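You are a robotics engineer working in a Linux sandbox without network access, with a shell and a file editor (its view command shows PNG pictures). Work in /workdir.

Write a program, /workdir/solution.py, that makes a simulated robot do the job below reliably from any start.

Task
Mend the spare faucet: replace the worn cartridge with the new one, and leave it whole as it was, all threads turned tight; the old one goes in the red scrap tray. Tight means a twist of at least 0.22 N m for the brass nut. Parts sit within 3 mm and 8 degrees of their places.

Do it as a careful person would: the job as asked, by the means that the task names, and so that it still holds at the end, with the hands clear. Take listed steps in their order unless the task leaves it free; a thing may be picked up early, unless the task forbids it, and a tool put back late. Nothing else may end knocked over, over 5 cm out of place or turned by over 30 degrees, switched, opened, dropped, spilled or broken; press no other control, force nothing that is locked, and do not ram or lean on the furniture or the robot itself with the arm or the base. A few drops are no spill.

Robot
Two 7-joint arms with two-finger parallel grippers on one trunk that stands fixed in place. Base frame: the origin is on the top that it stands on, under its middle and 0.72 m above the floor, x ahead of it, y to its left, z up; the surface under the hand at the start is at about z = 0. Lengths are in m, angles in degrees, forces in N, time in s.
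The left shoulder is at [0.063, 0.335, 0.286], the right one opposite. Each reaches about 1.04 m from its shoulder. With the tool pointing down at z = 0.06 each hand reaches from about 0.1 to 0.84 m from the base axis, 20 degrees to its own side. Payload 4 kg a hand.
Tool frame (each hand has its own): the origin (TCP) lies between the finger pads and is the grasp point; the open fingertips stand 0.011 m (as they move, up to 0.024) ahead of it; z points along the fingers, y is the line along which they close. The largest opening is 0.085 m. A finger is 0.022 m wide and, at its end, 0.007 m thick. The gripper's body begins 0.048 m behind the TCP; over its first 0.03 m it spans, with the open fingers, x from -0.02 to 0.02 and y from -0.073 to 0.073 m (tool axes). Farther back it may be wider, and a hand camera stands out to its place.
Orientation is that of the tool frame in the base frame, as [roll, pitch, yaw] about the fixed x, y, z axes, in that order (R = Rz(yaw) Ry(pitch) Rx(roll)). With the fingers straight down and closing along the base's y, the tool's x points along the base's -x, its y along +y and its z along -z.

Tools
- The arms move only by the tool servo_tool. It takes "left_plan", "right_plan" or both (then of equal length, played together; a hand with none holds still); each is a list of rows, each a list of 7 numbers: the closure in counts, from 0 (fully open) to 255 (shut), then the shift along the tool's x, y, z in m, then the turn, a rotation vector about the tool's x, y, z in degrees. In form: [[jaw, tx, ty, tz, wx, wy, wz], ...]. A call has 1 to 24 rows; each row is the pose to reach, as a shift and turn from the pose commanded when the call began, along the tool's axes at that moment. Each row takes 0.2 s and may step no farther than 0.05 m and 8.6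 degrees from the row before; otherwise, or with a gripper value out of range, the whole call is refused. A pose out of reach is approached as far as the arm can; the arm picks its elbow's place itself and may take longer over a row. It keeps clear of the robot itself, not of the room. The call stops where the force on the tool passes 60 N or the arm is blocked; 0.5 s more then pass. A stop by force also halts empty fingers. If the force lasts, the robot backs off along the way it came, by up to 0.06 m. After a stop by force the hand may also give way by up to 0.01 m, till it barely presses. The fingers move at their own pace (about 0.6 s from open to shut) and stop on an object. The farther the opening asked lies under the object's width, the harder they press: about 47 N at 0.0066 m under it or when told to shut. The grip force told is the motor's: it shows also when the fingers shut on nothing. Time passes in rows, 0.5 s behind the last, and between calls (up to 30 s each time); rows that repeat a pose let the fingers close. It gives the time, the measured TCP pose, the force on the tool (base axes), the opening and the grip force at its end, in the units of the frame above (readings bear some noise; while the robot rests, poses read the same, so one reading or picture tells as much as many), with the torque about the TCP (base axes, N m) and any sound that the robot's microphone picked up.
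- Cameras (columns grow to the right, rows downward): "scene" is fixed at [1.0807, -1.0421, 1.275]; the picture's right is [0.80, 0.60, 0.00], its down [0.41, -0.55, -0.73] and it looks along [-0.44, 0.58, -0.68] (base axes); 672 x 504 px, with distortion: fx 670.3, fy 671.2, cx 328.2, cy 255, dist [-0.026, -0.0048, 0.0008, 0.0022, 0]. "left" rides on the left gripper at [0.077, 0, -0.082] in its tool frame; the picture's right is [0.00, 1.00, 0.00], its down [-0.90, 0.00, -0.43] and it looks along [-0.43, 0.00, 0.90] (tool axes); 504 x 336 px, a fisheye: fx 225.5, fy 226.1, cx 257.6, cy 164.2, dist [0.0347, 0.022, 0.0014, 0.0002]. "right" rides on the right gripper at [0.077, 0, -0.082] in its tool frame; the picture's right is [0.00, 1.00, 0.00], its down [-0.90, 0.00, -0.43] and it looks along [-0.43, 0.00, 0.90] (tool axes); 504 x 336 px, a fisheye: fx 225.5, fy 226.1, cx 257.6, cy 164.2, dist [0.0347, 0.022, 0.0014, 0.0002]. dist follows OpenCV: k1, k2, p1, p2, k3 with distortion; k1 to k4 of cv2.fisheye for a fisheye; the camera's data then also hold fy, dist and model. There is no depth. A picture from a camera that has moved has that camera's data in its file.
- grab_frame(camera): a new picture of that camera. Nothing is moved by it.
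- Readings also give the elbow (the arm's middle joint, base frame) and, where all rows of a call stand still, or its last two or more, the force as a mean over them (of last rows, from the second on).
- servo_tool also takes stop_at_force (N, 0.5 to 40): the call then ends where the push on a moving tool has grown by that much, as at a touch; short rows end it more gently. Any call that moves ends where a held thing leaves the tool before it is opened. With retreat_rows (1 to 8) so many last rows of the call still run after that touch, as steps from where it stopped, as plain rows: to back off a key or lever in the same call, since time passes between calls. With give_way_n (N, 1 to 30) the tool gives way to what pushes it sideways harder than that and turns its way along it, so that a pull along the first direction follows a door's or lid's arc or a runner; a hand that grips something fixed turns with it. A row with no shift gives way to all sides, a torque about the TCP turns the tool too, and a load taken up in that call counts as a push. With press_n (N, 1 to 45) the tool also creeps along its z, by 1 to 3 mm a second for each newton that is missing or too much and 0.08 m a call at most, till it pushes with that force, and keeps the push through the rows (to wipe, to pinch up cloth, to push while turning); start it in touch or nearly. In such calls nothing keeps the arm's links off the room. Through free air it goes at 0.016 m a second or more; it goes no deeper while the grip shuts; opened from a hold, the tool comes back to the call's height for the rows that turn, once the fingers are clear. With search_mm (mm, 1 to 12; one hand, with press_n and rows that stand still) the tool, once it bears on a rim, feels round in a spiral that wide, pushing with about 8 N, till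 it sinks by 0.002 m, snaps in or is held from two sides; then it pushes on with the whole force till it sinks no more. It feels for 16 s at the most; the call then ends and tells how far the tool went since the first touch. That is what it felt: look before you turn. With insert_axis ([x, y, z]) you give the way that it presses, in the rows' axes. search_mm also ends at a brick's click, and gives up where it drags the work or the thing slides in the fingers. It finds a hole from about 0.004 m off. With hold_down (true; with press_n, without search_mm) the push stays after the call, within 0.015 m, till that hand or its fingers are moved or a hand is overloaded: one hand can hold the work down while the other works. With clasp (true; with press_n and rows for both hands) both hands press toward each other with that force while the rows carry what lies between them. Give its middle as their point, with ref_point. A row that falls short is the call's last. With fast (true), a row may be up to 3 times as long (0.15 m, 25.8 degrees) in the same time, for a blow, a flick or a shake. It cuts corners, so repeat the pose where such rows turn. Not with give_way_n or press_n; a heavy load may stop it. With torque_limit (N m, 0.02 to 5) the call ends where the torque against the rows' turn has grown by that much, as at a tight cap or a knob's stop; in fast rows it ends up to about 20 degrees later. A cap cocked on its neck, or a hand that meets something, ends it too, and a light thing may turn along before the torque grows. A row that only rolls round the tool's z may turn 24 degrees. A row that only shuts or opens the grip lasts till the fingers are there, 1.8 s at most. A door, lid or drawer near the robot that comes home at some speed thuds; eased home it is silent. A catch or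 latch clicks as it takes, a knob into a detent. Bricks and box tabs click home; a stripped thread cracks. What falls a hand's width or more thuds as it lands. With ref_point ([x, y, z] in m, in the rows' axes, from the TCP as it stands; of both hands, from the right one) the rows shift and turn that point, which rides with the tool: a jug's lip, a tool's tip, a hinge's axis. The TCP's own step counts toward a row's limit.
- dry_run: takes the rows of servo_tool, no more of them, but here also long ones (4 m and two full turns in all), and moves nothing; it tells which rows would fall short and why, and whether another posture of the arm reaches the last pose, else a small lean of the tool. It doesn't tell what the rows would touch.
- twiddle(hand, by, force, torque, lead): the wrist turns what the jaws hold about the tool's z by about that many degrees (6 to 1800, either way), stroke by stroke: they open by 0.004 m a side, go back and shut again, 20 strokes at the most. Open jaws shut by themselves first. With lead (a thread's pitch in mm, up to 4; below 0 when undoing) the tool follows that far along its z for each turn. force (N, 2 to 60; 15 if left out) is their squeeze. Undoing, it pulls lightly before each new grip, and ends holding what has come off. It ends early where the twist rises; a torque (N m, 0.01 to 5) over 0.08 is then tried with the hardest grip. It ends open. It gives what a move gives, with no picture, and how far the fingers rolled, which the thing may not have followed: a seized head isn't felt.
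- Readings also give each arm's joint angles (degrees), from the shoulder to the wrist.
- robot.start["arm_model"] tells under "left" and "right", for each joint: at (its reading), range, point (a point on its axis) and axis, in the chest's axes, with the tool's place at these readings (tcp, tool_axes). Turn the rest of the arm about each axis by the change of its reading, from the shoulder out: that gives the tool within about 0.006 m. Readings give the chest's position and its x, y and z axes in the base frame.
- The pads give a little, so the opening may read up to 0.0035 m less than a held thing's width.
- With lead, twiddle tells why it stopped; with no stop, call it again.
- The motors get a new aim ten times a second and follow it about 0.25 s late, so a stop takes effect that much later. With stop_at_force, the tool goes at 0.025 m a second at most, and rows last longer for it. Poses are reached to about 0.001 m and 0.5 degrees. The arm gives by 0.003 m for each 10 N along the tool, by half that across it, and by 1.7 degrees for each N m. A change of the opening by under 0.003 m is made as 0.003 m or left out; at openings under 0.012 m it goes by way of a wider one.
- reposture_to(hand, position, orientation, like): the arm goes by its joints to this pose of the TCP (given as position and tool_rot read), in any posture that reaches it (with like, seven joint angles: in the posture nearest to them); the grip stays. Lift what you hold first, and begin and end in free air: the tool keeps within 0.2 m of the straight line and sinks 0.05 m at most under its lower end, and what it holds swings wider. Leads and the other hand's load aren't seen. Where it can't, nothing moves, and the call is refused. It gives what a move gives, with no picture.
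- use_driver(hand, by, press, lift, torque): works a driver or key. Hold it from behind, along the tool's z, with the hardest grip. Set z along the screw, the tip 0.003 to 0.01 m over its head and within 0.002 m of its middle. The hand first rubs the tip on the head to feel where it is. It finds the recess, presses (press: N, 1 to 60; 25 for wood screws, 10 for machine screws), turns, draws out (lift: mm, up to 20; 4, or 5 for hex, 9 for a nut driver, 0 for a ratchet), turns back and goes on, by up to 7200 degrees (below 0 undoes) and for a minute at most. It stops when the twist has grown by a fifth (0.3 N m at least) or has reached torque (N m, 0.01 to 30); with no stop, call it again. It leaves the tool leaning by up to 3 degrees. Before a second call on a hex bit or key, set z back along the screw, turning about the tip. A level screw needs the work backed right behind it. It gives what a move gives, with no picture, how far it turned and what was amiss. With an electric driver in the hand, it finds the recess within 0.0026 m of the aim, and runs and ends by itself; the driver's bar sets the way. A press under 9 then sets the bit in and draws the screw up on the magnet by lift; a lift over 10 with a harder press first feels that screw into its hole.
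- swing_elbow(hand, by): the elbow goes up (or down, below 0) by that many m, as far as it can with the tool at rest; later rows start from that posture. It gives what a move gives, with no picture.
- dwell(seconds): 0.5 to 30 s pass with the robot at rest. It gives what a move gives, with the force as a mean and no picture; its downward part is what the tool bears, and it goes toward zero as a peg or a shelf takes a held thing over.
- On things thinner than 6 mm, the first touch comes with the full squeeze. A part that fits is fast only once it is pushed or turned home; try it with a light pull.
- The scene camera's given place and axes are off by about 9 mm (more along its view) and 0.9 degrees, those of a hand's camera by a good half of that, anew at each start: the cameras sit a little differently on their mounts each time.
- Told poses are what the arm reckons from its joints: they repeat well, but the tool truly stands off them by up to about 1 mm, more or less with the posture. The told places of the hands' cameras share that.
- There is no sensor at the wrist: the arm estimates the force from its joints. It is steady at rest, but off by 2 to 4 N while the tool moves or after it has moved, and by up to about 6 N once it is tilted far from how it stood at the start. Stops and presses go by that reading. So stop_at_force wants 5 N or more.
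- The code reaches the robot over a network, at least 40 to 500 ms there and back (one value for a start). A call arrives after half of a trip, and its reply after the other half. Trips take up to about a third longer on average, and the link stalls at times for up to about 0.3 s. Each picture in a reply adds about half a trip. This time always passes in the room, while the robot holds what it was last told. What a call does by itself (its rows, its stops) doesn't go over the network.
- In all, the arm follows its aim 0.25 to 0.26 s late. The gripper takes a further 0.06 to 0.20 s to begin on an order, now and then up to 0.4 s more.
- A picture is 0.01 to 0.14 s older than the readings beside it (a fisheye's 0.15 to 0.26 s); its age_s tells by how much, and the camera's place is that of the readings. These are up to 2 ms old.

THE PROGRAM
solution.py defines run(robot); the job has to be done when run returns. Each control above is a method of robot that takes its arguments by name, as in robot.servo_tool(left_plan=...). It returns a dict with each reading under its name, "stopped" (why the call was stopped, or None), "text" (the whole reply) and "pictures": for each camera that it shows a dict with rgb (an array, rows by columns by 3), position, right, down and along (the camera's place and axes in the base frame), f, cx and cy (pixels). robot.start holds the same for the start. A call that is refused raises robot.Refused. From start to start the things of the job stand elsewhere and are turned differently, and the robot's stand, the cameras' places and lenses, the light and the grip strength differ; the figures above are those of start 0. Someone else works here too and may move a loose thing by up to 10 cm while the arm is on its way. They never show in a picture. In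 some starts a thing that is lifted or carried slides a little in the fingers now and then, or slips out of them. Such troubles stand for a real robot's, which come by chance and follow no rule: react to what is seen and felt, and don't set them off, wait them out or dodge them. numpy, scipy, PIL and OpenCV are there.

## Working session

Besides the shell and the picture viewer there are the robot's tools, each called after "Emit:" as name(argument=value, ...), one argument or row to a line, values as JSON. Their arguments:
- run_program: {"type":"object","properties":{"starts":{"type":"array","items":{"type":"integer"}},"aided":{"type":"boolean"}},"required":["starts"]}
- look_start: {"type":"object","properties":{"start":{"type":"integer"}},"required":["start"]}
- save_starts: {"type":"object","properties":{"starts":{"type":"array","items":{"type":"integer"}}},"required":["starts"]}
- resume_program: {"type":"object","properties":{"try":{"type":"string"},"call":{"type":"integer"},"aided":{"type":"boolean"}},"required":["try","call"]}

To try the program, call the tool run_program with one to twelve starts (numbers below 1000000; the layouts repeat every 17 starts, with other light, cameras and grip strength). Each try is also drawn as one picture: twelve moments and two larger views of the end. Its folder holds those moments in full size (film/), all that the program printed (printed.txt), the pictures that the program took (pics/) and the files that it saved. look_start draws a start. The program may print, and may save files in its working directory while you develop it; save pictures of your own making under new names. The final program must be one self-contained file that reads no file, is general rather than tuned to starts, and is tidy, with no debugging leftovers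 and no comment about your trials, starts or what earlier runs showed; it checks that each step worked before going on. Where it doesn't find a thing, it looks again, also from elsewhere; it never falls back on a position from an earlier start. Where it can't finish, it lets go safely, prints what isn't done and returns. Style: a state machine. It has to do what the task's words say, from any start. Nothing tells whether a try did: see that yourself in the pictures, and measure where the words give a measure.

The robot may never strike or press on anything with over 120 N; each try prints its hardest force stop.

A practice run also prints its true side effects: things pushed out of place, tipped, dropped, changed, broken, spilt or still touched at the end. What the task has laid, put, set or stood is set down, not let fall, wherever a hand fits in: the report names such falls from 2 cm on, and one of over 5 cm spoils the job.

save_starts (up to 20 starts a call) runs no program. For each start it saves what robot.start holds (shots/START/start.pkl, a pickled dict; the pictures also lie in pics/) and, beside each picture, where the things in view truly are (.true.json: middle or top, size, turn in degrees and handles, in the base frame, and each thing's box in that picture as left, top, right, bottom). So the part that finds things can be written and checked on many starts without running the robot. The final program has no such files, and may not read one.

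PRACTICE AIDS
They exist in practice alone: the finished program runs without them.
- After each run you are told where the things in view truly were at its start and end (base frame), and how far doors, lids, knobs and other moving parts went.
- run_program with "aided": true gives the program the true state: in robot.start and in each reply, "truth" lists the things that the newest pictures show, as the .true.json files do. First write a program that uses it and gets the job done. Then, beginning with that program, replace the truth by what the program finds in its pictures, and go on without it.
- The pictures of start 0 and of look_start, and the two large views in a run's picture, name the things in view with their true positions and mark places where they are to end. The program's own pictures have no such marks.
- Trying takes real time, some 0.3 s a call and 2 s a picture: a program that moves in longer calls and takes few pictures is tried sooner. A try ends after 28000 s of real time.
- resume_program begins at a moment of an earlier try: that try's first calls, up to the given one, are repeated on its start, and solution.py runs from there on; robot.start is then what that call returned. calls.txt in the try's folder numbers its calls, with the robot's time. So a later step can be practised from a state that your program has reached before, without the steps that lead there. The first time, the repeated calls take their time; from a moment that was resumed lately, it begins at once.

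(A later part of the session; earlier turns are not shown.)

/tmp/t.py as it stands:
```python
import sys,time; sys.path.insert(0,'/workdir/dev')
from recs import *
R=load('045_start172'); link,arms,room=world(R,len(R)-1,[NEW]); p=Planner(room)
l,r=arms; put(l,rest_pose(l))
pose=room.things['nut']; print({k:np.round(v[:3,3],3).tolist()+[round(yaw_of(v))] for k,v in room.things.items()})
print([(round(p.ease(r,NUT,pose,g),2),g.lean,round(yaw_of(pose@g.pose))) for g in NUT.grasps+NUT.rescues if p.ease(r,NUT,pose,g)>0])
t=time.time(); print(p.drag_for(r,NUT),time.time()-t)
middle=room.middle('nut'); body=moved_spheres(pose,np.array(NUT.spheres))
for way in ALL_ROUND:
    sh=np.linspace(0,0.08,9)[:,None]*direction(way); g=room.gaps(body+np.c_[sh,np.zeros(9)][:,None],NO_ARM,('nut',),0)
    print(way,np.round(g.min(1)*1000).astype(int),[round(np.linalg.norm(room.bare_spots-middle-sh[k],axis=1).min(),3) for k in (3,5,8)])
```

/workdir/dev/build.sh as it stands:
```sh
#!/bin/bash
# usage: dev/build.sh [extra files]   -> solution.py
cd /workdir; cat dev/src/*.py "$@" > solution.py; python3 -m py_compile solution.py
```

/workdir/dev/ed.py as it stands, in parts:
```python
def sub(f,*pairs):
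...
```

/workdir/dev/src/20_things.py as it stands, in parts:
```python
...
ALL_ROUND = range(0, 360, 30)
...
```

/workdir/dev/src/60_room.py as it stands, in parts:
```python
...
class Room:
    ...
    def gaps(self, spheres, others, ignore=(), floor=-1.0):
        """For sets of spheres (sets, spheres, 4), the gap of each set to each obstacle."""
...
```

```bash
cd /workdir && sed -n 301,600p dev/src/90_job.py
```

```text
            worker.settle(raised(pose @ grasp.pose, part.lift - 0.008))
            self.link.sounds = ""
            worker.touch(home - 0.004, 8)
            is_in = False
            for force in PUSHES:
                height = worker.height
                worker.press(force)
                self.check_grip(worker, grasp)
                is_in = worker.height < home + part.mouth - 0.006
                if "snap" in self.link.sounds or (is_in and force > 30 and worker.height > height - 0.001):
                    break
            worker.ease_off()
            if is_in or "snap" in self.link.sounds or worker.lift(0.02, stop_at_force=10)["stopped"]:
                self.leave_on_faucet()
                return self.decide
            worker.rise(home + part.lift)
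            if not self.eyes.sits_well(worker):
                break
        worker.held.is_true = False
        self.unsure.add("faucet")
        raise Trouble(f"the {part.name} does not go in")

    def screw_on(self):
        worker, grasp = self.worker, self.worker.held.grasp
        start = self.goal @ grasp.pose
        for x, y, _ in PECKS:
            worker.settle(raised(nudged(start, (x, y, 0, 0, 0, 0)), NUT.lift - 0.008))
            worker.touch(start[2, 3], 7)
            self.check_grip(worker, grasp)
            if worker.height < start[2, 3] + NUT.mouth - 0.006:
                break
            worker.rise(start[2, 3] + NUT.lift)
        else:
            worker.held.is_true = False
            self.unsure.add("faucet")
            raise Trouble("the nut does not go on")
        worker.roll(STROKE, advance=ADVANCE, torque_limit=TIGHT, press_n=6)
        self.goal = standing(*self.goal[:2, 3], NUT.seat + THREAD, yaw_of(worker.pose @ inverse(grasp.pose)))
        worker.ease_off()
        self.leave_on_faucet()
        return self.tighten

    def tighten(self):
        worker = self.worker
        azimuth = self.planner.stroke_azimuth(worker, yaw_of(self.room.things["nut"]), 60) + STROKE
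        self.reach_round_nut(azimuth)
        for _ in range(15):
            self.grip_flats(azimuth)
            is_tight = (worker.roll(STROKE, advance=ADVANCE, torque_limit=TIGHT)["stopped"]
                        and worker.roll(20, 2, torque_limit=TIGHT)["stopped"])
            self.check_grip(worker, NUT_FLATS)
            self.note_nut(-ADVANCE)
            worker.set_jaws(STROKE_OPENING)
            if is_tight:
                worker.rise(OVER_FAUCET)
                self.room.things["nut"][2, 3] = NUT.seat
                return self.check_seat
            worker.unhindered(worker.roll(wrap(yaw_of(worker.pose) - azimuth)))
        self.to_remove.append(NUT)
        raise Trouble("the nut does not take the thread")

    def check_seat(self):
        """Feel whether the part just fitted is as low as it was, and press it home where it is not."""
        worker, part = self.worker, self.to_place[0]
        if part is NUT and self.room.things["nut"][2, 3] > NUT.seat:
            return self.tighten
        top = self.feel_top(part)
        for force in () if part is NUT or top is None else (30, 38, 45):
            if top > self.tops[part.seat] + 0.0006 or not (part is NEW or "snap" in self.link.sounds):
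                worker.press(force)
                worker.lift(0.004 + force * GIVE)
                worker.touch(worker.height - 0.01)
                top = worker.height
        worker.rise(OVER_FAUCET)
        if top is None or abs(top - self.tops[part.seat]) > 0.0012:
            self.to_remove.append(part)
            raise Trouble(f"the {part.name} is not on its seat")
        self.to_place.pop(0)
        self.regrips = 0
        return self.decide

    # ---- ending

    def check_result(self):
        for name in ("red tray", WORN.name):
            if not self.eyes.study(self.use(self.looker(name, self.room.middle(name))), name):
                self.unsure.add(name)
                raise Trouble(f"the {name} is not where it was")
        if not lies_within(self.room.things["red tray"], SHELVES["red tray"], self.room.middle(WORN.name)):
            self.to_place.append(WORN)
            raise Trouble("the worn cartridge is not in the red tray")
        return self.finish

    def finish(self):
        for arm in self.room.arms:
            self.withdraw(arm)
        print("The faucet is mended.")

    def recover(self):
        """Get the hands out of touch, and find out whether a part has left them."""
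        self.link.call("dwell", seconds=1.0)
        if self.carrier:
            self.check_load(self.carrier)
        for arm in self.room.arms:
            if arm.height < OVER_FAUCET - 0.005 and not (arm is self.holder and self.hold is not None):
                arm.ease_off()
                if not arm.held:
                    arm.set_jaws(min(max(arm.width + SPARE_OPENING, arm.opening), WIDEST))
                arm.rise(min(arm.height + 0.07, OVER_FAUCET))
        return self.decide if self.hold is None else self.release_board

    def give_up(self):
        """Put down what is held, take the hands away, and tell what is left to do."""
        steps = [self.recover, lambda: self.hold is None or self.release_board(),
                 lambda: self.carrier and self.park()]
        for step in steps + [lambda arm=arm: self.withdraw(arm) for arm in self.room.arms]:
            try:
                step()
            except Trouble as trouble:
                print(trouble)
        undone = [f"take off the {part.name}" for part in self.to_remove]
        undone += ["scrap the worn cartridge" if part is WORN else f"fit the {part.name}" for part in self.to_place]
        print("Not done:", ", ".join(undone) or "the last check")

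    # ---- which arm does what

    def withdraw(self, arm):
        if not arm.held:
            arm.open_wide()
        if np.linalg.norm(arm.place - place_of(rest_pose(arm))) > 0.01:
            self.room.travel(arm, rest_pose(arm))

    def use(self, arm):
        """Get the other arm out of this one's way, unless it holds the board."""
        if self.hold is None:
            self.withdraw(self.room.other(arm))
        if not arm.held:
            arm.open_wide()
        return arm

    def first_able(self, is_able):
        """The worker, unless only the other arm can do something."""
        return next(filter(is_able, self.seeing_arms), self.worker)

    def looker(self, name, place):
        return self.first_able(lambda arm: name == "faucet" or flat_distance(arm.shoulder, place) < 0.72)

    def finisher(self, part):
        """The arm that brings a part to its goal."""
        return self.first_able(lambda arm: part is not WORN or any(
            self.planner.can_take(arm, part, pose) for pose in self.planner.goals(part)))

    def picker(self, part):
        pose, finisher = self.room.things[part.name], self.finisher(part)
        if self.planner.can_take(finisher, part, pose):
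            return finisher
        return self.first_able(lambda arm: self.planner.can_take(arm, part, pose))

    # ---- steps that several states share

    def expect(self, arm, name, tolerance):
        if arm.side in self.eyes.mounts and not self.eyes.confirm(arm, name, tolerance):
            self.unsure.add(name)
            raise Trouble(f"the {name} is not in its place")

    def count_regrip(self, part):
        self.regrips += 1
        if self.regrips % MOST_REGRIPS == 0:
            raise Trouble(f"no grasp brings the {part.name} to its place")

    def upright_pose(self):
        """The worker's pose straight over the faucet."""
        azimuth = self.planner.stroke_azimuth(self.worker, 0, 30) + STROKE / 2
        return pointing_down(place_of(self.room.things["faucet"]) + OVER_FAUCET * UP, azimuth)

    def hover_over_faucet(self, pose):
        self.room.travel(self.use(self.worker), pose)
        self.expect(self.worker, "faucet", 0.003)

    def feel_top(self, part):
        """The tool's height with the fingertips on top of a part on the faucet; None if it is not felt."""
        worker, (top, opening) = self.worker, part.top
        self.hover_over_faucet(self.upright_pose())
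        worker.set_jaws(opening)
        worker.settle(self.upright_pose())
        return worker.height if worker.touch(part.seat + top + fingertip_reach(opening) - 0.005) else None

    def reach_round_nut(self, azimuth):
        pose = pointing_down(place_of(self.room.things["nut"] @ NUT_FLATS.pose), azimuth)
        self.hover_over_faucet(raised(pose, OVER_FAUCET - pose[2, 3]))
        self.worker.set_jaws(STROKE_OPENING)
        self.descend(self.worker, pose)

    def grip_flats(self, azimuth):
        """Grip the nut across the two flats nearest to an azimuth."""
        worker, nut = self.worker, self.room.things["nut"]
        for turn in (0, 30, 15, -15):
            worker.settle(pointing_down(place_of(nut @ NUT_FLATS.pose), azimuth + wrap(yaw_of(nut) + turn - azimuth, 60)))
            worker.set_jaws(0)
            if worker.width < NUT_FLATS.width + 0.0025:
                break
            worker.set_jaws(STROKE_OPENING)
        self.check_grip(worker, NUT_FLATS)

    def note_nut(self, rise):
        """After a stroke: the nut has turned with the hand and followed its thread."""
        x, y, z = place_of(self.room.things["nut"])
        height = np.clip(z + rise, NUT.seat + ADVANCE, NUT.seat + THREAD)
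        self.room.things["nut"] = standing(x, y, height, yaw_of(self.worker.pose))

    @staticmethod
    def descend(arm, pose):
        """Bring the open jaws down round a part."""
        arm.settle(raised(pose, min(arm.height - pose[2, 3], 0.04)))
        if not arm.touch(pose[2, 3], 10):
            arm.settle(pose)
        elif arm.height > pose[2, 3] + 0.004:
            raise Trouble("the fingers met something on their way down")
        else:
            arm.lift(0.002)

    def grip(self, arm, pose, grasp):
        arm.set_jaws(grasp.width + SPARE_OPENING)
        self.descend(arm, pose @ grasp.pose)
        arm.set_jaws(0)
        self.check_grip(arm, grasp)

    @staticmethod
    def check_grip(arm, grasp):
        if abs(arm.width - grasp.width) > 0.003:
            raise Trouble(f"the jaws are {arm.width * 1000:.1f} mm apart, not {grasp.width * 1000:.1f} mm")

    def check_load(self, arm):
        """Note a part that has shifted in the jaws or left them; it may have fallen back onto the faucet."""
        part, grasp = arm.held.part, arm.held.grasp
        arm.set_jaws(0)
        if abs(arm.width - grasp.width) <= 0.003:
            return
        is_over_faucet = flat_distance(arm.place, self.room.middle("faucet")) < 0.04
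        if arm.width > 0.004 and not (is_over_faucet and arm.height < 0.2):
            arm.held = Held(part, replace(grasp, width=arm.width), False)
            return
        arm.held, arm.opening = None, min(grasp.width + SPARE_OPENING, WIDEST)
        if is_over_faucet:
            self.room.things[part.name] = standing(*self.room.seat(part)[:3, 3], yaw_of(arm.pose @ inverse(grasp.pose)))
            self.room.mounted.append(part)
            self.to_remove.insert(0, part)
        else:
            self.note_fall(part, arm.place)

    def note_fall(self, part, place):
        self.room.things[part.name] = standing(*place[:2])
        self.unsure.add(part.name)

    def lift_clear(self, arm, held):
        arm.held = held
        arm.rise(hover(held.part, self.room.things.pop(held.part.name), held.grasp)[2, 3])
        self.check_grip(arm, held.grasp)

    def let_go(self, arm, pose):
        """Open the jaws, leaving the part at a pose, and rise."""
        part, grasp = arm.held.part, arm.held.grasp
        arm.set_jaws(grasp.width + SPARE_OPENING)
        arm.held = None
        self.room.put(part.name, pose)
        arm.rise(hover(part, pose, grasp)[2, 3])

    def leave_on_faucet(self):
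        self.room.mounted.append(self.worker.held.part)
        self.let_go(self.worker, self.goal)

    def set_down(self, arm, pose):
        part, grasp = arm.held.part, arm.held.grasp
        tool = pose @ grasp.pose
        self.room.travel(arm, hover(part, pose, grasp))
        arm.glide(raised(tool, 0.025 if arm.held.is_true else 0.045))
        if not arm.touch(tool[2, 3] - 0.012, 6):
            raise Trouble(f"nothing is felt under the {part.name}")
        self.check_grip(arm, grasp)
        self.let_go(arm, pose)
        arm.open_wide()
        self.expect(arm, part.name, 0.008)


def run(robot):
    Job(robot).run()
```

```bash
cd /workdir && cat dev/ed.py && python3 - <<'E'
import sys; sys.path.insert(0,'dev')
from ed import sub
sub('80_', "for length, way in product((0.03, 0.05, 0.08), ALL_ROUND):", "for length, way in product((0.03, 0.05, 0.08), range(0, 360, 15)):",
 "np.any(gaps < np.minimum(gaps[0], 0.003) - 0.001)", "np.any(gaps < np.minimum(gaps[0], 0.0) - 0.003)")
sub('90_', "MOST_TROUBLES = 12", "MOST_TROUBLES = 20")
E
dev/build.sh && python3 /tmp/t.py
```

```text
def sub(f,*pairs):
    p='/workdir/dev/src/'+f if not f.startswith('/') else f
    import glob
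    if not f.startswith('/'): p,=glob.glob(p+'*')
    s=open(p).read()
    for a,b in zip(pairs[::2],pairs[1::2]):
        if isinstance(a,tuple):
            i=s.index(a[0]); j=s.index(a[1],i+1) if a[1] else len(s); s=s[:i]+b+s[j:]
        else:
            assert s.count(a)==1,(s.count(a),a); s=s.replace(a,b)
    open(p,'w').write(s)
{'faucet': [0.249, -0.153, 0.0, -86], 'red tray': [0.14, 0.06, 0.0, 90], 'leaflet': [0.49, 0.08, 0.0, -102], 'white tray': [0.18, 0.22, 0.0, 0], 'handle': [0.45, -0.21, 0.0, -112], 'dome': [0.37, -0.3, 0.0, -124], 'worn cartridge': [0.141, 0.06, 0.001, 150], 'new cartridge': [0.249, -0.153, 0.088, -86], 'nut': [0.336, -0.139, 0.0, -1]}
[]
(array([[ 0.5       ,  0.8660254 ,  0.        ,  0.33644915],
       [ 0.8660254 , -0.5       ,  0.        , -0.13861103],
       [ 0.        ,  0.        , -1.        ,  0.0325    ],
       [ 0.        ,  0.        ,  0.        ,  1.        ]]), array([-5.5109106e-18, -3.0000000e-02,  0.0000000e+00])) 0.5110318660736084
0 [ 3  4  2  0 -1  2  7  2 -5] [np.float64(0.012), np.float64(0.013), np.float64(0.012)]
30 [  3  -1  -8 -14 -21 -18 -12  -5   0] [np.float64(0.027), np.float64(0.036), np.float64(0.04)]
60 [  3  -3 -13 -23 -27 -29 -32 -31 -29] [np.float64(0.042), np.float64(0.055), np.float64(0.081)]
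90 [  3  -1  -8 -10  -9  -7  -5  -3  -1] [np.float64(0.053), np.float64(0.07), np.float64(0.051)]
120 [  3  -1  -6 -10 -14 -19 -23 -28 -25] [np.float64(0.061), np.float64(0.08), np.float64(0.064)]
150 [  3  -5 -13 -22 -30 -37 -37 -37 -37] [np.float64(0.065), np.float64(0.085), np.float64(0.103)]
180 [  3  -7 -17 -27 -37 -37 -37 -37 -37] [np.float64(0.065), np.float64(0.084), np.float64(0.114)]
210 [  3  -6 -15 -23 -32 -37 -37 -37 -37] [np.float64(0.06), np.float64(0.077), np.float64(0.103)]
240 [  3  -2  -8 -13 -19 -24 -30 -35 -37] [np.float64(0.049), np.float64(0.059), np.float64(0.067)]
270 [ 3  3  2  2  1  0  0 -1 -2] [np.float64(0.034), np.float64(0.034), np.float64(0.026)]
300 [  3   8   0  -7 -13 -16 -15 -12  -7] [np.float64(0.019), np.float64(0.009), np.float64(0.004)]
330 [  3   8  -1  -9 -13 -14 -15 -15 -16] [np.float64(0.008), np.float64(0.004), np.float64(0.004)]
```

```bash
cd /workdir && cat dev/debug.py dev/exp_drop.py dev/lg.sh dev/recs.py; ls; ls runs | tail -20
```

```text
# ---- development wrapper (not part of the final program)
import pickle, time, sys, traceback
TRUE={'faucet':('spare faucet body',(0,0.04)),'handle':('chrome handle',(0,0.0355)),'dome':('chrome dome',(0,0)),'nut':('brass nut',(0,0)),
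      'new cartridge':('new cartridge',(-0.001,0)),'worn cartridge':('worn cartridge',(-0.001,0)),'leaflet':('faucet leaflet',(0,0)),'red tray':('red scrap tray',(0,0))}
D=dict(truth={},fresh=[],recs=[],log=[],job=None,state='')
def _true(name):
    k,off=TRUE[name]; t=D['truth'].get(k)
    return None if t is None else standing(*t['centre'][:2],t['foot_top_z'][0],t['yaw'])@frame((*off,0))
def _err(name,pose):
    T=_true(name)
    if T is None or pose is None: return ''
    d=inverse(T)@pose; return 'err[%.1f %.1f %.1f|%.1f]'%(*(d[:3,3]*1000),yaw_of(d))+(' TILT%d'%D['truth'][TRUE[name][0]]['tilt'] if D['truth'][TRUE[name][0]].get('tilt',0)>4 else '')
def L(*a): D['log'].append('%6.1f '%D['job'].link.reading['time_s']+' '.join(str(x) for x in a))
def _wrap(cls,name):
    def deco(f):
        old=getattr(cls,name)
        def g(self,*a,**k): return f(old,self,*a,**k)
        g.__name__=name; setattr(cls,name,g); return f
    return deco
@_wrap(Link,'call')
def _(old,s,tool,**a):
    try: r=old(s,tool,**a)
    except Refusal as e: L('  REFUSED',np.round(a.get('position',0),3),np.round(a.get('orientation',0)),np.round(a.get('like',0)),'from',np.round(s.reading.get(a.get('hand','left')+'_joint angles')),str(e)[:300]); raise
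    tr={t['name']:t for t in r.get('truth') or []}; D['truth'].update(tr); D['n']=D.get('n',0)+1
    if tr: D['fresh']=list(tr)
    side=a.get('hand') or ('left' if 'left_plan' in a else 'right' if 'right_plan' in a else None)
    if side:
        opt={k:v for k,v in a.items() if k in('stop_at_force','press_n','torque_limit','search_mm')}
        L('     #%d'%D['n'],tool[:5],side[0],opt or '',np.round(r[side+'_position'],4).tolist(),'az %.1f'%r[side+'_tool_rot'][2],'F',np.round(r[side+'_wrist_force']).tolist(),'Mz',r[side+'_moment'][2],'w',r[side+'_grip_width'],r.get('heard') or '',(r['stopped'] or '').replace('stopped ','STOP ')[:100])
    return r
@_wrap(Eyes,'grab')
def _(old,s,camera,subjects=()):
    r=old(s,camera,subjects); j=D['job']
    D['recs'].append(dict(tag=D['state'],subjects=subjects,camera=camera,picture=r[1],covers=[c.astype(np.float32) for c in r[2]],cast=s.casts.get(camera),mount=s.mounts.get(camera,np.eye(4)),things=dict(s.room.things),n=D.get('n'),
        held=[(a.side,a.held.part.name,a.held.grasp.pose) for a in s.room.arms if a.held],reading={k:v for k,v in s.link.reading.items() if k not in('pictures','truth','text','arm_model')},truth=dict(D['truth']),fresh=list(D['fresh'])))
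    return r
_agreement=agreement; AG=[]
def agreement(*a):
    r=_agreement(*a); AG.append(r); return r
def _ag(): s=' '.join('%.2f'%a for a in AG[-8:]); AG.clear(); return 'ag '+s
@_wrap(Eyes,'calibrate')
def _(old,s,arm):
    AG.clear(); r=old(s,arm); L('  calibrate',arm.side,r,_err('faucet',s.room.things['faucet']),_ag()); return r
@_wrap(Eyes,'locate')
def _(old,s,name,views,*a):
    AG.clear(); t=time.process_time(); r=old(s,name,views,*a); T=s.room.things[name]
    L('  locate',name,len(views),(_err(name,T)+' at %s tilt %.0f'%(np.round(T[:3,3],3).tolist(),tilt_of(T))) if r else 'NONE','sc',' '.join('%.2f'%x for x in SC),'rec',len(D['recs']),'cpu %.0f'%(time.process_time()-t)); SC.clear(); return r
SC=[]
@_wrap(Eyes,'refined')
def _(old,s,*a):
    r=old(s,*a); SC.append(r[0]); return r
@_wrap(Eyes,'confirm')
def _(old,s,arm,name,tol):
    AG.clear(); r=old(s,arm,name,tol); L('  confirm',name,r,_err(name,s.room.things[name]),_ag(),'rec',len(D['recs'])-1); return r
@_wrap(Eyes,'sits_well')
def _(old,s,arm):
    AG.clear(); r=old(s,arm); h=arm.held; L('  sits_well',h.part.name,r,_err(h.part.name,arm.pose@inverse(h.grasp.pose)),_ag(),'lean',h.grasp.lean,'az %.0f'%yaw_of(h.grasp.pose),'rec',len(D['recs'])-1); return r
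@_wrap(Job,'feel_top')
def _(old,s,part):
    r=old(s,part); L('  top',part.name,r,'was %.4f'%s.tops.get(part.seat,0)); return r
for _n in [n for n in ('survey look_again hold_board release_board take_off unscrew pull_off park fetch deliver scrap push_in screw_on tighten check_seat finish recover give_up check_result hand_over nudge').split() if hasattr(Job,n)]:
    @_wrap(Job,_n)
    def _(old,s,_n=_n):
        D['state']=_n; D['states'].append((D['n'],s.link.reading['time_s'],_n,_dump(s))); L(_n.upper(),'n',D['n'],'cpu %.0f'%time.process_time())
        try: return old(s)
        except Trouble as t: L('  TROUBLE',t); raise
import io,os
def _ids():
    o={'part '+n:p for n,p in PARTS.items()}
    for n,p in PARTS.items():
        for a in('grasps','guides','rescues'): o.update({'%s %s %d'%(n,a,i):g for i,g in enumerate(getattr(p,a))})
    return o
IDS=_ids(); REV={id(v):k for k,v in IDS.items()}
def _dump(job):
    f=io.BytesIO(); p=pickle.Pickler(f)
    p.persistent_id=lambda o: 'link' if o is job.link else 'class '+o.__name__ if o in CLS_ID.get(id(o),()) else REV.get(id(o))
    p.dump((job,D['truth'])); return f.getvalue()
CLS_ID={id(c):(c,) for c in list(globals().values()) if isinstance(c,type) and c.__module__==Job.__module__}
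def _load(data,link):
    u=pickle.Unpickler(io.BytesIO(data)); u.persistent_load=lambda k: link if k=='link' else globals()[k[6:]] if k.startswith('class ') else IDS[k]
    return u.load()
def start(robot):
    D.update(truth={},fresh=[],recs=[],log=[],n=0,states=[]); t=robot.start['time_s']
    if t==0: job=Job(robot); first=None
    else:
        run_name,call=open('/workdir/dev/resume.txt').read().split(); link=Link(robot)
        link.reading={**pickle.load(open('/workdir/shots/0/start.pkl','rb')),**robot.start}
        n,_,name,data=[x for x in pickle.load(open('/workdir/runs/%s/states.pkl'%run_name,'rb')) if x[0]==int(call)][-1]
        job,D['truth']=_load(data,link); D['n']=n; first=name
    D['job']=job; return job,first
def run(robot):
    job,first=start(robot)
    try:
        if 'experiment' in globals(): experiment(job)
        elif first:
            _d=Job.decide
            def once(s): Job.decide=_d; return getattr(s,first)
            Job.decide=once; job.run()
        else: job.run()
    except Exception: print(traceback.format_exc()[-700:])
    finally:
        print('t %.0f calls %d cpu %.0f worker %s troubles %d'%(job.link.reading['time_s'],D['n'],time.process_time(),job.worker.side,job.troubles))
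        pickle.dump(D['recs'],open('recs.pkl','wb')); pickle.dump(D['states'],open('states.pkl','wb')); open('log.txt','w').write('\n'.join(D['log'])+'\n')

# emulated drops: open the fingers in the middle of a carry
DROP=dict(rng=None,done=set(),plan={})
@_wrap(Room,'travel')
def _(old,s,arm,goal):
    job=D['job']
    if DROP['rng'] is None:
        DROP['rng']=rng=np.random.default_rng(int(abs(job.link.robot.start['right_position'][0])*1e4)+SEED)
        slots=[('handle','park'),('dome','park'),('nut','park'),('worn cartridge','scrap'),('new cartridge','deliver'),('nut','deliver'),('dome','deliver'),('handle','deliver')]
        DROP['plan']={slots[i] for i in rng.permutation(8)[:COUNT]} if PLAN is None else set(PLAN)
    rng=DROP['rng']; key=(arm.held.part.name,D['state']) if arm.held else None
    if key not in DROP['plan']: return old(s,arm,goal)
    DROP['plan'].remove(key); stops=s.route(arm,goal)
    if stops is None: return old(s,arm,goal)
    k=rng.integers(len(stops)); f=rng.choice([0,rng.uniform(0.1,0.9),rng.uniform(0.1,0.9),rng.uniform(0.1,0.9),1]) if SHARE is None else SHARE
    for T in stops[:k]: arm.reposture(T)
    T=arm.forward(arm.joints+(arm.posture(stops[k])-arm.joints)*f)[2]
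    if arm.posture(T) is not None and f>0: arm.reposture(T)
    if rng.random()<TIP:
        for lean in (50,40,30):
            T=arm.pose@frame(turn=(0,lean*rng.choice([-1,1]),0))
            if s.gap_at(arm,T)>0.01 and s.route(arm,T): old(s,arm,T); break
    L('  DROP',key,np.round(arm.place,3),'f %.1f'%f); print('DROP',key,np.round(arm.place,2))
    arm.set_jaws(arm.width+0.012); job.link.call('dwell',seconds=1); arm.set_jaws(0)
    raise Trouble('emulated slip')
#!/bin/bash
# usage: lg.sh run-prefix [pattern]
for d in /workdir/runs/$1*; do echo "== $(basename $d)"; grep -E "${2:-   top |sits_|locate|TROUBLE|False|REFUSED|thud|calibrate}" $d/log.txt | cut -c1-${3:-150}; done
import sys; sys.path.insert(0,'/workdir/dev')
from tools import *
from lay import *
TRUE={'faucet':('spare faucet body',(0,0.04)),'handle':('chrome handle',(0,0.0355)),'dome':('chrome dome',(0,0)),'nut':('brass nut',(0,0)),
      'new cartridge':('new cartridge',(-0.001,0)),'worn cartridge':('worn cartridge',(-0.001,0)),'leaflet':('faucet leaflet',(0,0)),'red tray':('red scrap tray',(0,0))}
def load(run): return pickle.load(open(glob.glob('/workdir/runs/%s*/recs.pkl'%run)[0],'rb'))
def true(r,name):
    k,off=TRUE[name]; t=r['truth'][k]
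    return standing(*t['centre'][:2],t['foot_top_z'][0],t['yaw'])@frame((*off,0))
def view(r,mount=None):
    v=View(r['picture'],r['cast'] if r['cast'] is not None else commonest_tint(r['picture']['rgb'])); v.camera=v.told@(r['mount'] if mount is None else mount); v.hide([c.astype(float) for c in r['covers']]); v.rec=r
    if r['camera']!='scene':
        rd=r['reading']; s=r['camera']; v.tool=frame(rd[s+'_position']); v.tool[:3,:3]=Rotation.from_euler('xyz',rd[s+'_tool_rot'],degrees=True).as_matrix()
    return v
def world(R,k,mounted=()):
    r=R[k]; link=Link(FakeRobot({**layouts()[0][1],**r['reading']})); arms=[Arm(link,s) for s in('left','right')]; room=Room(arms); room.things=dict(r['things']); room.mounted=list(mounted)
    room.bare_spots,room.edge_distances=Mosaic([view(x) for x in R[:7]],*TABLE_AREA,0.01).free_spots(0.05)
    return link,arms,room
def diff(A,B):
    d=inverse(A)@B; return np.r_[d[:3,3]*1000,turn_of(d)]
def fmt(x): return ' '.join('%5.1f'%a for a in x)
def draw(shape,v,pose,half=None,size=500,centre=None,label='',marks=True):
    t=Trace(shape,v,pose); P=t.pixels
    c=(P.min(0)+P.max(0))/2 if centre is None else v.project(apply(pose,centre)); half=half or (P.max(0)-P.min(0)).max()/2+8; sc=size/2/half
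    M=np.float32([[sc,0,size/2-sc*c[0]],[0,sc,size/2-sc*c[1]]]); im=cv2.warpAffine(np.ascontiguousarray(v.picture['rgb']),M,(size,size),flags=cv2.INTER_CUBIC)
    m,w=t.misses(1.0)
    for p,ww in zip(P,w) if marks else ():
        q=M@np.r_[p,1]; cv2.circle(im,tuple((q*16).astype(int)),20,(int(255*(1-ww)),int(255*ww),255*(ww<0.5).item()),-1,cv2.LINE_AA,4)
    cv2.putText(im,label,(3,12),0,0.45,(255,255,0),1); return im
def strength(shape,v,pose):
    t=Trace(shape,v,pose)
    if not len(t.points): return 0
    return t.lengths@t.profiles(np.zeros(1))[1][:,0]/(t.lengths.sum()+10)
def tune(p,keys,score,steps=(0.001,0.0005,0.00025),rounds=1):
    p=dict(p); best=score(p)
    for st in steps:
        for _ in range(rounds):
            for k in keys:
                for sg in(1,-1):
                    while True:
                        q=dict(p); q[k]+=sg*st
                        try: s=score(q)
                        except Exception as e: break
                        if s<=best: break
                        p,best=q,s
    print('%.3f'%best,{k:round(p[k],4) for k in keys}); return p
def errp(r,name,pose):
    k,off=TRUE[name]; t=r['truth'][k]; return t['centre'],t.get('tilt'),t['yaw']
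__pycache__
dev
pics
runs
shots
solution.py
start0
039_start145
040_start153
040_start161
041_start171
041_start172
041_start173
041_start174
041_start175
041_start176
041_start177
041_start179
042_start172
043_start172
044_start172
045_start172
045_start180
045_start181
045_start182
045_start183
045_start184
```

Emit:
run_program(
  starts=[185,186,187,188,189,190,191,192],
)

```text
start 185: the program ran to its end; ended at 1398 s after 574 calls; force stops 0; side effects: none; picture: runs/046_start185/film.png
truly, at the start (base frame, m): spare faucet body middle [0.55, -0.233, 0.066], turned -10.0 degrees; new cartridge middle [0.07, -0.125, 0.045], turned -19.0 degrees; chrome dome middle [0.557, -0.193, 0.143], turned -10.0 degrees; chrome handle middle [0.551, -0.228, 0.173], turned -10.0 degrees; fct scrap top [0.3, -0.076, 0.004], turned -113.0 degrees; faucet leaflet middle [0.464, 0.237, 0.133], turned -2.0 degrees; red scrap tray middle [0.3, -0.076, 0.018], turned -113.0 degrees
truly, at the end (base frame, m): spare faucet body middle [0.55, -0.232, 0.066], turned -10.0 degrees; new cartridge middle [0.559, -0.193, 0.129], turned -10.0 degrees; chrome dome middle [0.557, -0.193, 0.143], turned -29.0 degrees; chrome handle middle [0.551, -0.228, 0.173], turned -10.0 degrees; worn cartridge middle [0.301, -0.068, 0.045], turned 68.0 degrees; fct scrap top [0.3, -0.076, 0.004], turned -113.0 degrees; pine drawer box middle [0.53, 0.77, 0.179], turned 0.0 degrees
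truly, parts that move: first nail slides from 0 (shut) to 17 (open) mm: 0 at the start, 0 to 0 on the way, 0 at the end
fetch: the fingers met something on their way down
fetch: the dome is not where it was
fetch: the right arm was stopped: stopped in row 7 (right hand): the held thing left the tool; the commanded pose is now the measured one
The faucet is mended.

start 186: the program ran to its end; ended at 1716 s after 632 calls; force stops 0; side effects: none; picture: runs/046_start186/film.png
truly, at the start (base frame, m): spare faucet body middle [0.562, -0.172, 0.066], turned -29.0 degrees; new cartridge middle [0.078, -0.129, 0.045], turned -10.0 degrees; chrome dome middle [0.581, -0.137, 0.143], turned -29.0 degrees; chrome handle middle [0.564, -0.168, 0.173], turned -29.0 degrees; fct scrap top [0.257, -0.119, 0.004], turned 133.0 degrees; faucet leaflet middle [0.445, 0.139, 0.133], turned -6.0 degrees
truly, at the end (base frame, m): spare faucet body middle [0.563, -0.172, 0.066], turned -29.0 degrees; new cartridge middle [0.583, -0.138, 0.129], turned -30.0 degrees; chrome dome middle [0.582, -0.137, 0.143], turned -62.0 degrees; chrome handle middle [0.565, -0.168, 0.173], turned -29.0 degrees; worn cartridge middle [0.26, -0.122, 0.045], turned -142.0 degrees; fct scrap top [0.257, -0.119, 0.004], turned 133.0 degrees; pine drawer box middle [0.53, 0.77, 0.179], turned 0.0 degrees
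truly, parts that move: first nail slides from 0 (shut) to 17 (open) mm: 0 at the start, 0 to 0 on the way, 0 at the end; second nail slides from 0 (shut) to 17 (open) mm: 0 at the start, 0 to 0 on the way, 0 at the end
deliver: the right arm was stopped: stopped (right hand): the held thing left the tool; the commanded pose is now the measured one
fetch: the fingers met something on their way down
fetch: the dome is not where it was
The faucet is mended.

start 187: the program ran to its end; ended at 1022 s after 479 calls; force stops 0; side effects: none; picture: runs/046_start187/film.png
truly, at the start (base frame, m): spare faucet body middle [0.559, -0.135, 0.066], turned -25.0 degrees; new cartridge middle [0.165, -0.122, 0.045], turned 6.0 degrees; chrome dome middle [0.576, -0.098, 0.143], turned -25.0 degrees; chrome handle middle [0.561, -0.13, 0.173], turned -25.0 degrees; fct scrap top [0.343, -0.167, 0.004], turned 87.0 degrees; faucet leaflet middle [0.364, 0.235, 0.133], turned -20.0 degrees; red scrap tray middle [0.343, -0.167, 0.018], turned 87.0 degrees
truly, at the end (base frame, m): spare faucet body middle [0.561, -0.135, 0.066], turned -26.0 degrees; new cartridge middle [0.58, -0.099, 0.129], turned -27.0 degrees; chrome dome middle [0.578, -0.099, 0.143], turned -26.0 degrees; chrome handle middle [0.562, -0.129, 0.173], turned -28.0 degrees; worn cartridge middle [0.349, -0.168, 0.045], turned 90.0 degrees; fct scrap top [0.343, -0.167, 0.004], turned 87.0 degrees; pine drawer box middle [0.58, 0.77, 0.179], turned 0.0 degrees
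truly, parts that move: first nail slides from 0 (shut) to 17 (open) mm: 0 at the start, 0 to 0 on the way, 0 at the end
The faucet is mended.

start 188: the program ran to its end; ended at 1125 s after 489 calls; force stops 0; side effects: none; picture: runs/046_start188/film.png
truly, at the start (base frame, m): spare faucet body middle [0.253, -0.237, 0.066], turned -57.0 degrees; new cartridge middle [0.18, 0.22, 0.045], turned -94.0 degrees; chrome dome middle [0.286, -0.215, 0.143], turned -57.0 degrees; chrome handle middle [0.257, -0.234, 0.173], turned -57.0 degrees; fct scrap top [0.158, 0.052, 0.004], turned -23.0 degrees; faucet leaflet middle [0.549, -0.047, 0.133], turned -78.0 degrees
truly, at the end (base frame, m): spare faucet body middle [0.254, -0.237, 0.066], turned -57.0 degrees; chrome dome middle [0.287, -0.215, 0.143], turned -60.0 degrees; chrome handle middle [0.258, -0.234, 0.173], turned -57.0 degrees; worn cartridge middle [0.156, 0.052, 0.045], turned 157.0 degrees; fct scrap top [0.158, 0.052, 0.004], turned -23.0 degrees
scrap: the red tray is not in its place
fetch: the new cartridge is not in its place
The faucet is mended.

start 189: the program ran to its end; ended at 1267 s after 486 calls; force stops 0; side effects: none; picture: runs/046_start189/film.png
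truly, at the start (base frame, m): spare faucet body middle [0.208, -0.156, 0.066], turned -86.0 degrees; new cartridge middle [0.171, 0.217, 0.045], turned -104.0 degrees; chrome dome middle [0.248, -0.153, 0.143], turned -86.0 degrees; chrome handle middle [0.212, -0.155, 0.173], turned -86.0 degrees; fct scrap top [0.136, 0.059, 0.004], turned -85.0 degrees; faucet leaflet middle [0.494, 0.084, 0.133], turned -105.0 degrees
truly, at the end (base frame, m): spare faucet body middle [0.208, -0.156, 0.066], turned -86.0 degrees; new cartridge middle [0.249, -0.154, 0.129], turned -87.0 degrees; chrome dome middle [0.248, -0.154, 0.143], turned -89.0 degrees; chrome handle middle [0.213, -0.156, 0.173], turned -87.0 degrees; worn cartridge middle [0.151, 0.062, 0.045], turned 96.0 degrees; fct scrap top [0.136, 0.059, 0.004], turned -85.0 degrees
fetch: the new cartridge is not in its place
The faucet is mended.

start 190: the program ran to its end; ended at 1139 s after 525 calls; force stops 0; side effects: none; picture: runs/046_start190/film.png
truly, at the start (base frame, m): spare faucet body middle [0.631, -0.067, 0.066], turned -27.0 degrees; new cartridge middle [0.226, -0.117, 0.045], turned -6.0 degrees; chrome dome middle [0.649, -0.031, 0.143], turned -27.0 degrees; chrome handle middle [0.633, -0.063, 0.173], turned -27.0 degrees; fct scrap top [0.408, -0.14, 0.004], turned 99.0 degrees; faucet leaflet middle [0.461, 0.246, 0.133], turned 5.0 degrees; red scrap tray middle [0.408, -0.14, 0.018], turned 99.0 degrees; white spares tray middle [0.224, -0.117, 0.006], turned -6.0 degrees
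truly, at the end (base frame, m): spare faucet body middle [0.632, -0.066, 0.066], turned -27.0 degrees; new cartridge middle [0.651, -0.031, 0.129], turned -26.0 degrees; chrome dome middle [0.65, -0.03, 0.143], turned -26.0 degrees; chrome handle middle [0.634, -0.062, 0.173], turned -27.0 degrees; worn cartridge middle [0.4, -0.145, 0.045], turned -138.0 degrees; fct scrap top [0.408, -0.14, 0.004], turned 99.0 degrees
truly, parts that move: first nail slides from 0 (shut) to 17 (open) mm: 0 at the start, 0 to 0 on the way, 0 at the end
pull_off: the faucet is not in its place
The faucet is mended.

start 191: the program ran to its end; ended at 1049 s after 460 calls; force stops 0; side effects: none; picture: runs/046_start191/film.png
truly, at the start (base frame, m): spare faucet body middle [0.249, 0.138, 0.066], turned -107.0 degrees; new cartridge middle [0.735, 0.121, 0.045], turned -159.0 degrees; chrome dome middle [0.288, 0.126, 0.143], turned -107.0 degrees; chrome handle middle [0.254, 0.137, 0.173], turned -107.0 degrees; fct scrap top [0.471, 0.165, 0.004], turned -90.0 degrees; faucet leaflet middle [0.441, -0.201, 0.133], turned 170.0 degrees
truly, at the end (base frame, m): spare faucet body middle [0.25, 0.138, 0.066], turned -107.0 degrees; chrome dome middle [0.288, 0.127, 0.143], turned -105.0 degrees; chrome handle middle [0.255, 0.137, 0.173], turned -108.0 degrees; worn cartridge middle [0.47, 0.159, 0.045], turned 97.0 degrees; fct scrap top [0.471, 0.165, 0.004], turned -90.0 degrees; pine drawer box middle [0.27, -0.77, 0.179], turned 180.0 degrees
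The faucet is mended.

start 192: the program ran to its end; ended at 1401 s after 581 calls; force stops 0; side effects: none; picture: runs/046_start192/film.png
truly, at the start (base frame, m): spare faucet body middle [0.692, -0.097, 0.066], turned 35.0 degrees; new cartridge middle [0.232, -0.127, 0.045], turned -3.0 degrees; chrome dome middle [0.669, -0.064, 0.143], turned 35.0 degrees; chrome handle middle [0.689, -0.093, 0.173], turned 35.0 degrees; fct scrap top [0.411, -0.035, 0.004], turned 170.0 degrees; faucet leaflet middle [0.489, 0.236, 0.133], turned -1.0 degrees; red scrap tray middle [0.411, -0.035, 0.018], turned 170.0 degrees
truly, at the end (base frame, m): spare faucet body middle [0.692, -0.097, 0.066], turned 34.0 degrees; new cartridge middle [0.672, -0.063, 0.129], turned 34.0 degrees; chrome dome middle [0.67, -0.063, 0.143], turned 62.0 degrees; chrome handle middle [0.69, -0.093, 0.173], turned 33.0 degrees; worn cartridge middle [0.411, -0.034, 0.045], turned -82.0 degrees; fct scrap top [0.411, -0.035, 0.004], turned 170.0 degrees
fetch: the jaws are 0.0 mm apart, not 50.0 mm
fetch: the dome is not where it was
The faucet is mended.
```

View /workdir/runs/046_start185/film.png

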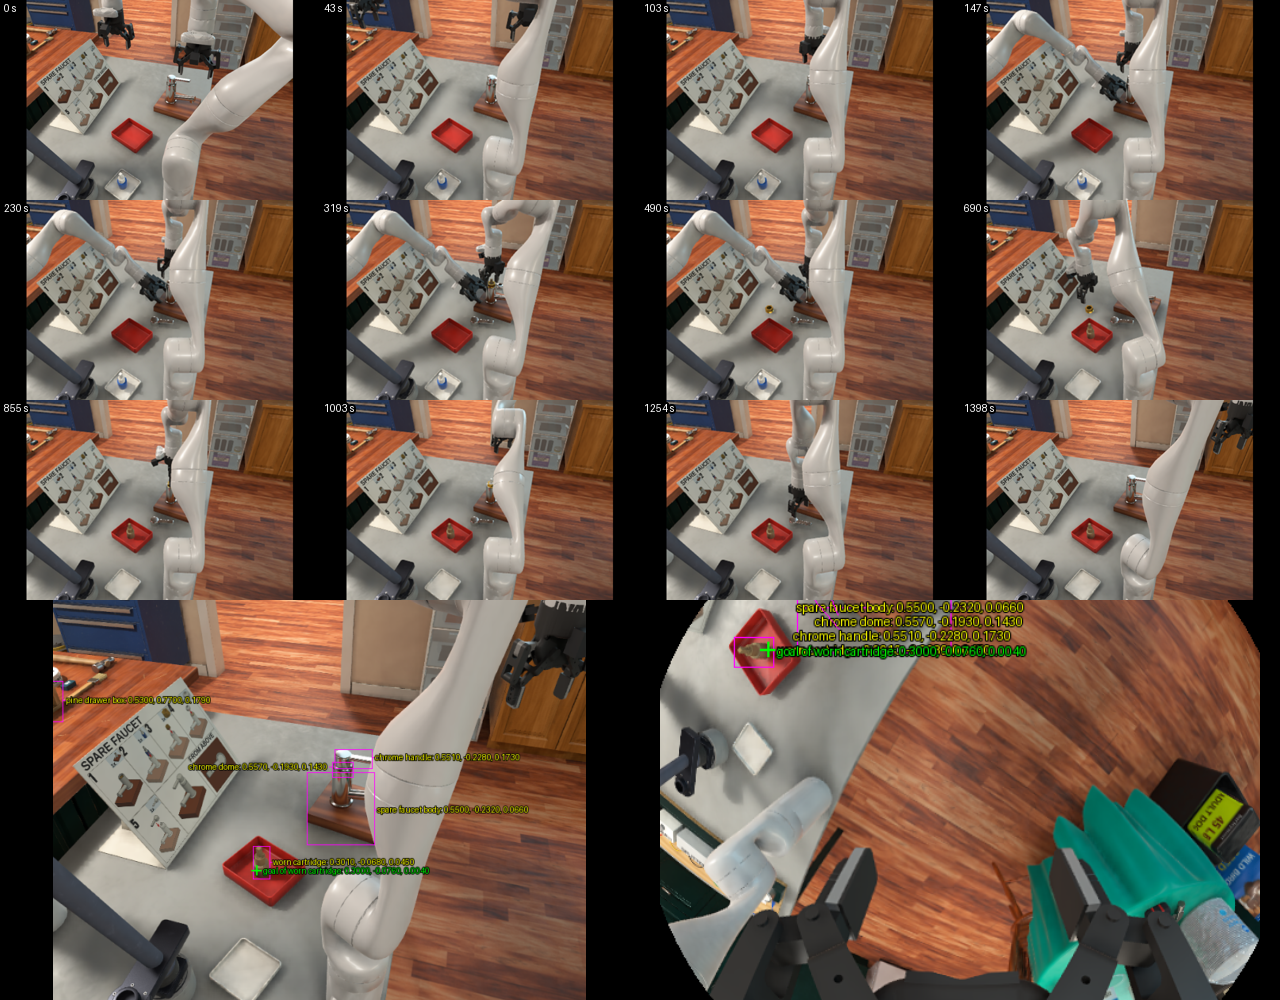

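```bash
cd /workdir; ls runs/046_start185 runs/046_start185/film; ls runs/046_start185/pics | wc -l; cat runs/046_start185/printed.txt; head -c 1500 runs/046_start185/calls.txt; grep -n -i "stopped" runs/046_start185/calls.txt | head -5
```

```text
runs/046_start185:
calls.txt
film
film.png
pics
printed.txt
solution.py

runs/046_start185/film:
00_0s.png
01_43s.png
02_103s.png
03_147s.png
04_230s.png
05_319s.png
06_490s.png
07_690s.png
08_855s.png
09_1003s.png
10_1254s.png
11_1398s.png
218
fetch: the fingers met something on their way down
fetch: the dome is not where it was
fetch: the right arm was stopped: stopped in row 7 (right hand): the held thing left the tool; the commanded pose is now the measured one
The faucet is mended.
1 0.1 s grab_frame
2 12.7 s reposture_to
3 12.9 s grab_frame
4 18.4 s reposture_to
5 18.7 s grab_frame
6 24.2 s reposture_to
7 24.4 s grab_frame
8 37.3 s reposture_to
9 37.5 s grab_frame
10 43.1 s reposture_to
11 43.3 s grab_frame
12 48.8 s reposture_to
13 49.0 s grab_frame
14 53.5 s reposture_to
15 56.9 s reposture_to
16 57.1 s grab_frame
17 62.7 s reposture_to
18 62.9 s grab_frame
19 68.5 s reposture_to
20 68.7 s grab_frame
21 74.3 s reposture_to
22 74.5 s grab_frame
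23 86.2 s reposture_to
24 97.2 s reposture_to
25 97.4 s grab_frame
26 103.0 s reposture_to
27 103.2 s grab_frame
28 108.8 s reposture_to
29 109.0 s grab_frame
30 114.6 s reposture_to
31 114.8 s grab_frame
32 122.7 s reposture_to
33 122.9 s grab_frame
34 126.3 s reposture_to
35 131.3 s reposture_to
36 132.5 s reposture_to
37 132.7 s grab_frame
38 135.0 s servo_tool
39 136.5 s servo_tool
40 138.6 s servo_tool
41 141.3 s servo_tool
42 144.0 s servo_tool
43 146.8 s servo_tool
44 149.5 s servo_tool
45 152.2 s servo_tool
46 153.2 s reposture_to
47 153.4 s grab_frame
48 155.5 s servo_tool
49 157.1 s servo_tool
50 159.7 s servo_tool
51 162.2 s servo_tool
52 164.2 s servo_tool
53 166.8 s reposture_to
54 167.0 s grab_frame
55 168.5 s servo_tool
56 170.0 s servo_tool
57 174.3 s servo_tool
58 175.8 s servo_tool
59 177.4 s servo_tool
60 179.1 s servo_tool
61 180.8 s servo_tool
62 182.6 s servo_tool
63 184.3 s servo_tool
64 186.0 s servo_tool
65 187.8 s servo_tool
66 189.5 s servo_tool
67 191.4 s servo_tool
68 193.2 s repost
```

```bash
cd /workdir && cat dev/tools.py | head -40; ls runs/046_start185/pics | tr '\n' ' ' | cut -c1-3000; grep -n "dwell" runs/046_start185/calls.txt runs/046_start186/calls.txt runs/046_start192/calls.txt
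```

```text
import pickle,glob,json,numpy as np,cv2
from PIL import Image
from scipy.spatial.transform import Rotation
def cam(pic):
    T=np.eye(4); T[:3,:3]=np.c_[pic['right'],pic['down'],pic['along']]; T[:3,3]=pic['position']; return T
def proj(pic,P,T=None):
    T=cam(pic) if T is None else T
    c=(np.asarray(P,float)-T[:3,3])@T[:3,:3]; k=pic['dist']
    if pic['model']=='fisheye':
        r=np.hypot(c[...,0],c[...,1])+1e-12; th=np.arctan2(r,c[...,2]); t2=th*th
        s=th*(1+t2*(k[0]+t2*(k[1]+t2*(k[2]+t2*k[3]))))/r; x,y=c[...,0]*s,c[...,1]*s
    else:
        x,y=c[...,0]/c[...,2],c[...,1]/c[...,2]; r2=x*x+y*y; s=1+r2*(k[0]+r2*k[1])
        x,y=x*s+2*k[2]*x*y+k[3]*(r2+2*x*x),y*s+k[2]*(r2+2*y*y)+2*k[3]*x*y
    return np.stack([pic['f']*x+pic['cx'],pic['fy']*y+pic['cy']],-1)
def canvas(pic,sc): return cv2.resize(np.ascontiguousarray(pic['rgb']),None,fx=sc,fy=sc,interpolation=cv2.INTER_CUBIC)
def px(uv,sc): return tuple(int(round((a+0.5)*sc-0.5)) for a in uv)
def spheres(im,pic,S,sc,col=(0,255,0)):
    for s in S:
        d=s[:3]-pic['position']; 
        if d@pic['along']<0.02: continue
        a=np.cross(d,[0.1,0.2,1]); a/=np.linalg.norm(a); b=np.cross(d,a); b/=np.linalg.norm(b)
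        t=np.linspace(0,2*np.pi,24)[:,None]
        uv=proj(pic,s[:3]+s[3]*(np.cos(t)*a+np.sin(t)*b))
        cv2.polylines(im,[np.array([px(u,sc) for u in uv])],True,col,1)
def lines(im,pic,P,sc,col=(0,255,0)):
    P=np.array(P,float); Q=np.concatenate([np.linspace(a,b,12) for a,b in zip(P[:-1],P[1:])])
    cv2.polylines(im,[np.array([px(u,sc) for u in proj(pic,Q)])],False,col,1)
def sheet(ims,cols,out):
    H=max(i.shape[0] for i in ims); W=max(i.shape[1] for i in ims)
    ims=[cv2.copyMakeBorder(i,0,H-i.shape[0],0,W-i.shape[1],0) for i in ims]
    while len(ims)%cols: ims.append(np.zeros_like(ims[0]))
    Image.fromarray(np.vstack([np.hstack(ims[i:i+cols]) for i in range(0,len(ims),cols)])).save(out)
def shot(s):
    d=pickle.load(open(f'/workdir/shots/{s}/start.pkl','rb')); tr={}
    for f in glob.glob(f'/workdir/shots/{s}/pics/*.true.json'):
        j=json.load(open(f))
        for t in (j if isinstance(j,list) else j['things']): tr[t['name']]=t
    return d,tr
000_left.json 000_left.png 000_right.json 000_right.png 000_scene.json 000_scene.png 001_scene.json 001_scene.png 004_left.json 004_left.png 007_left.json 007_left.png 010_left.json 010_left.png 013_right.json 013_right.png 016_right.json 016_right.png 019_right.json 019_right.png 023_left.json 023_left.png 026_left.json 026_left.png 029_left.json 029_left.png 032_left.json 032_left.png 037_right.json 037_right.png 040_right.json 040_right.png 043_right.json 043_right.png 046_right.json 046_right.png 049_right.json 049_right.png 054_right.json 054_right.png 066_right.json 066_right.png 075_right.json 075_right.png 101_right.json 101_right.png 104_right.json 104_right.png 111_right.json 111_right.png 134_right.json 134_right.png 136_right.json 136_right.png 143_right.json 143_right.png 232_right.json 232_right.png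 251_right.json 251_right.png 255_right.json 255_right.png 261_right.json 261_right.png 285_right.json 285_right.png 292_right.json 292_right.png 294_right.json 294_right.png 297_right.json 297_right.png 299_right.json 299_right.png 301_right.json 301_right.png 303_right.json 303_right.png 306_right.json 306_right.png 308_right.json 308_right.png 312_right.json 312_right.png 314_right.json 314_right.png 325_right.json 325_right.png 326_right.json 326_right.png 341_right.json 341_right.png 348_right.json 348_right.png 350_right.json 350_right.png 353_right.json 353_right.png 355_right.json 355_right.png 357_right.json 357_right.png 366_right.json 366_right.png 367_right.json 367_right.png 380_right.json 380_right.png 445_right.json 445_right.png 451_right.json 451_right.png 453_right.json 453_right.png 455_right.json 455_right.png 458_right.json 458_right.png 460_right.json 460_right.png 468_right.json 468_right.png 470_right.json 470_right.png 472_right.json 472_right.png 474_right.json 474_right.png 480_right.json 480_right.png 482_right.json 482_right.png 484_right.json 484_right.png 486_right.json 486_right.png 489_right.json 489_right.png 491_right.json 491_right.png 493_right.json 493_right.png 495_right.json 495_right.png 497_right.json 497_right.png 499_right.json 499_right.png 501_right.json 501_right.png 504_right.json 504_right.png 506_right.json 506_right.png 508_right.json 508_right.png 510_right.json 510_right.png 512_right.json 512_right.png 514_right.json 514_right.png 526_right.json 526_right.png 527_right.json 527_right.png 539_right.json 539_right.png 547_right.json 547_right.png 549_right.json 549_right.png 552_right.json 552_right.png 554_right.json 554_right.png 556_right.json 556_right.png 568_right.json 568_right.png 570_right.json 570_right.png 572_right.json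 572_right.png 574_right.json 574_right.png 577_right.json 577_right.png 579_right.json 579_right.png 581_right.json 581_right.png 583_right.json 583_right.png 585_right.json 585_right.png 595_right.json 595_right.png 596_right.json 596_right.png 612_right.json 612_right.png 618_right.json 618_right.png 620_right.json 620_right.png 622_right.json 622_right.png 
runs/046_start185/calls.txt:412:412 922.8 s dwell
runs/046_start185/calls.txt:423:423 952.9 s dwell
runs/046_start185/calls.txt:505:505 1201.7 s dwell
runs/046_start186/calls.txt:330:330 811.0 s dwell
runs/046_start186/calls.txt:506:506 1326.9 s dwell
runs/046_start186/calls.txt:517:517 1357.0 s dwell
runs/046_start192/calls.txt:438:438 997.0 s dwell
runs/046_start192/calls.txt:451:451 1031.0 s dwell
```

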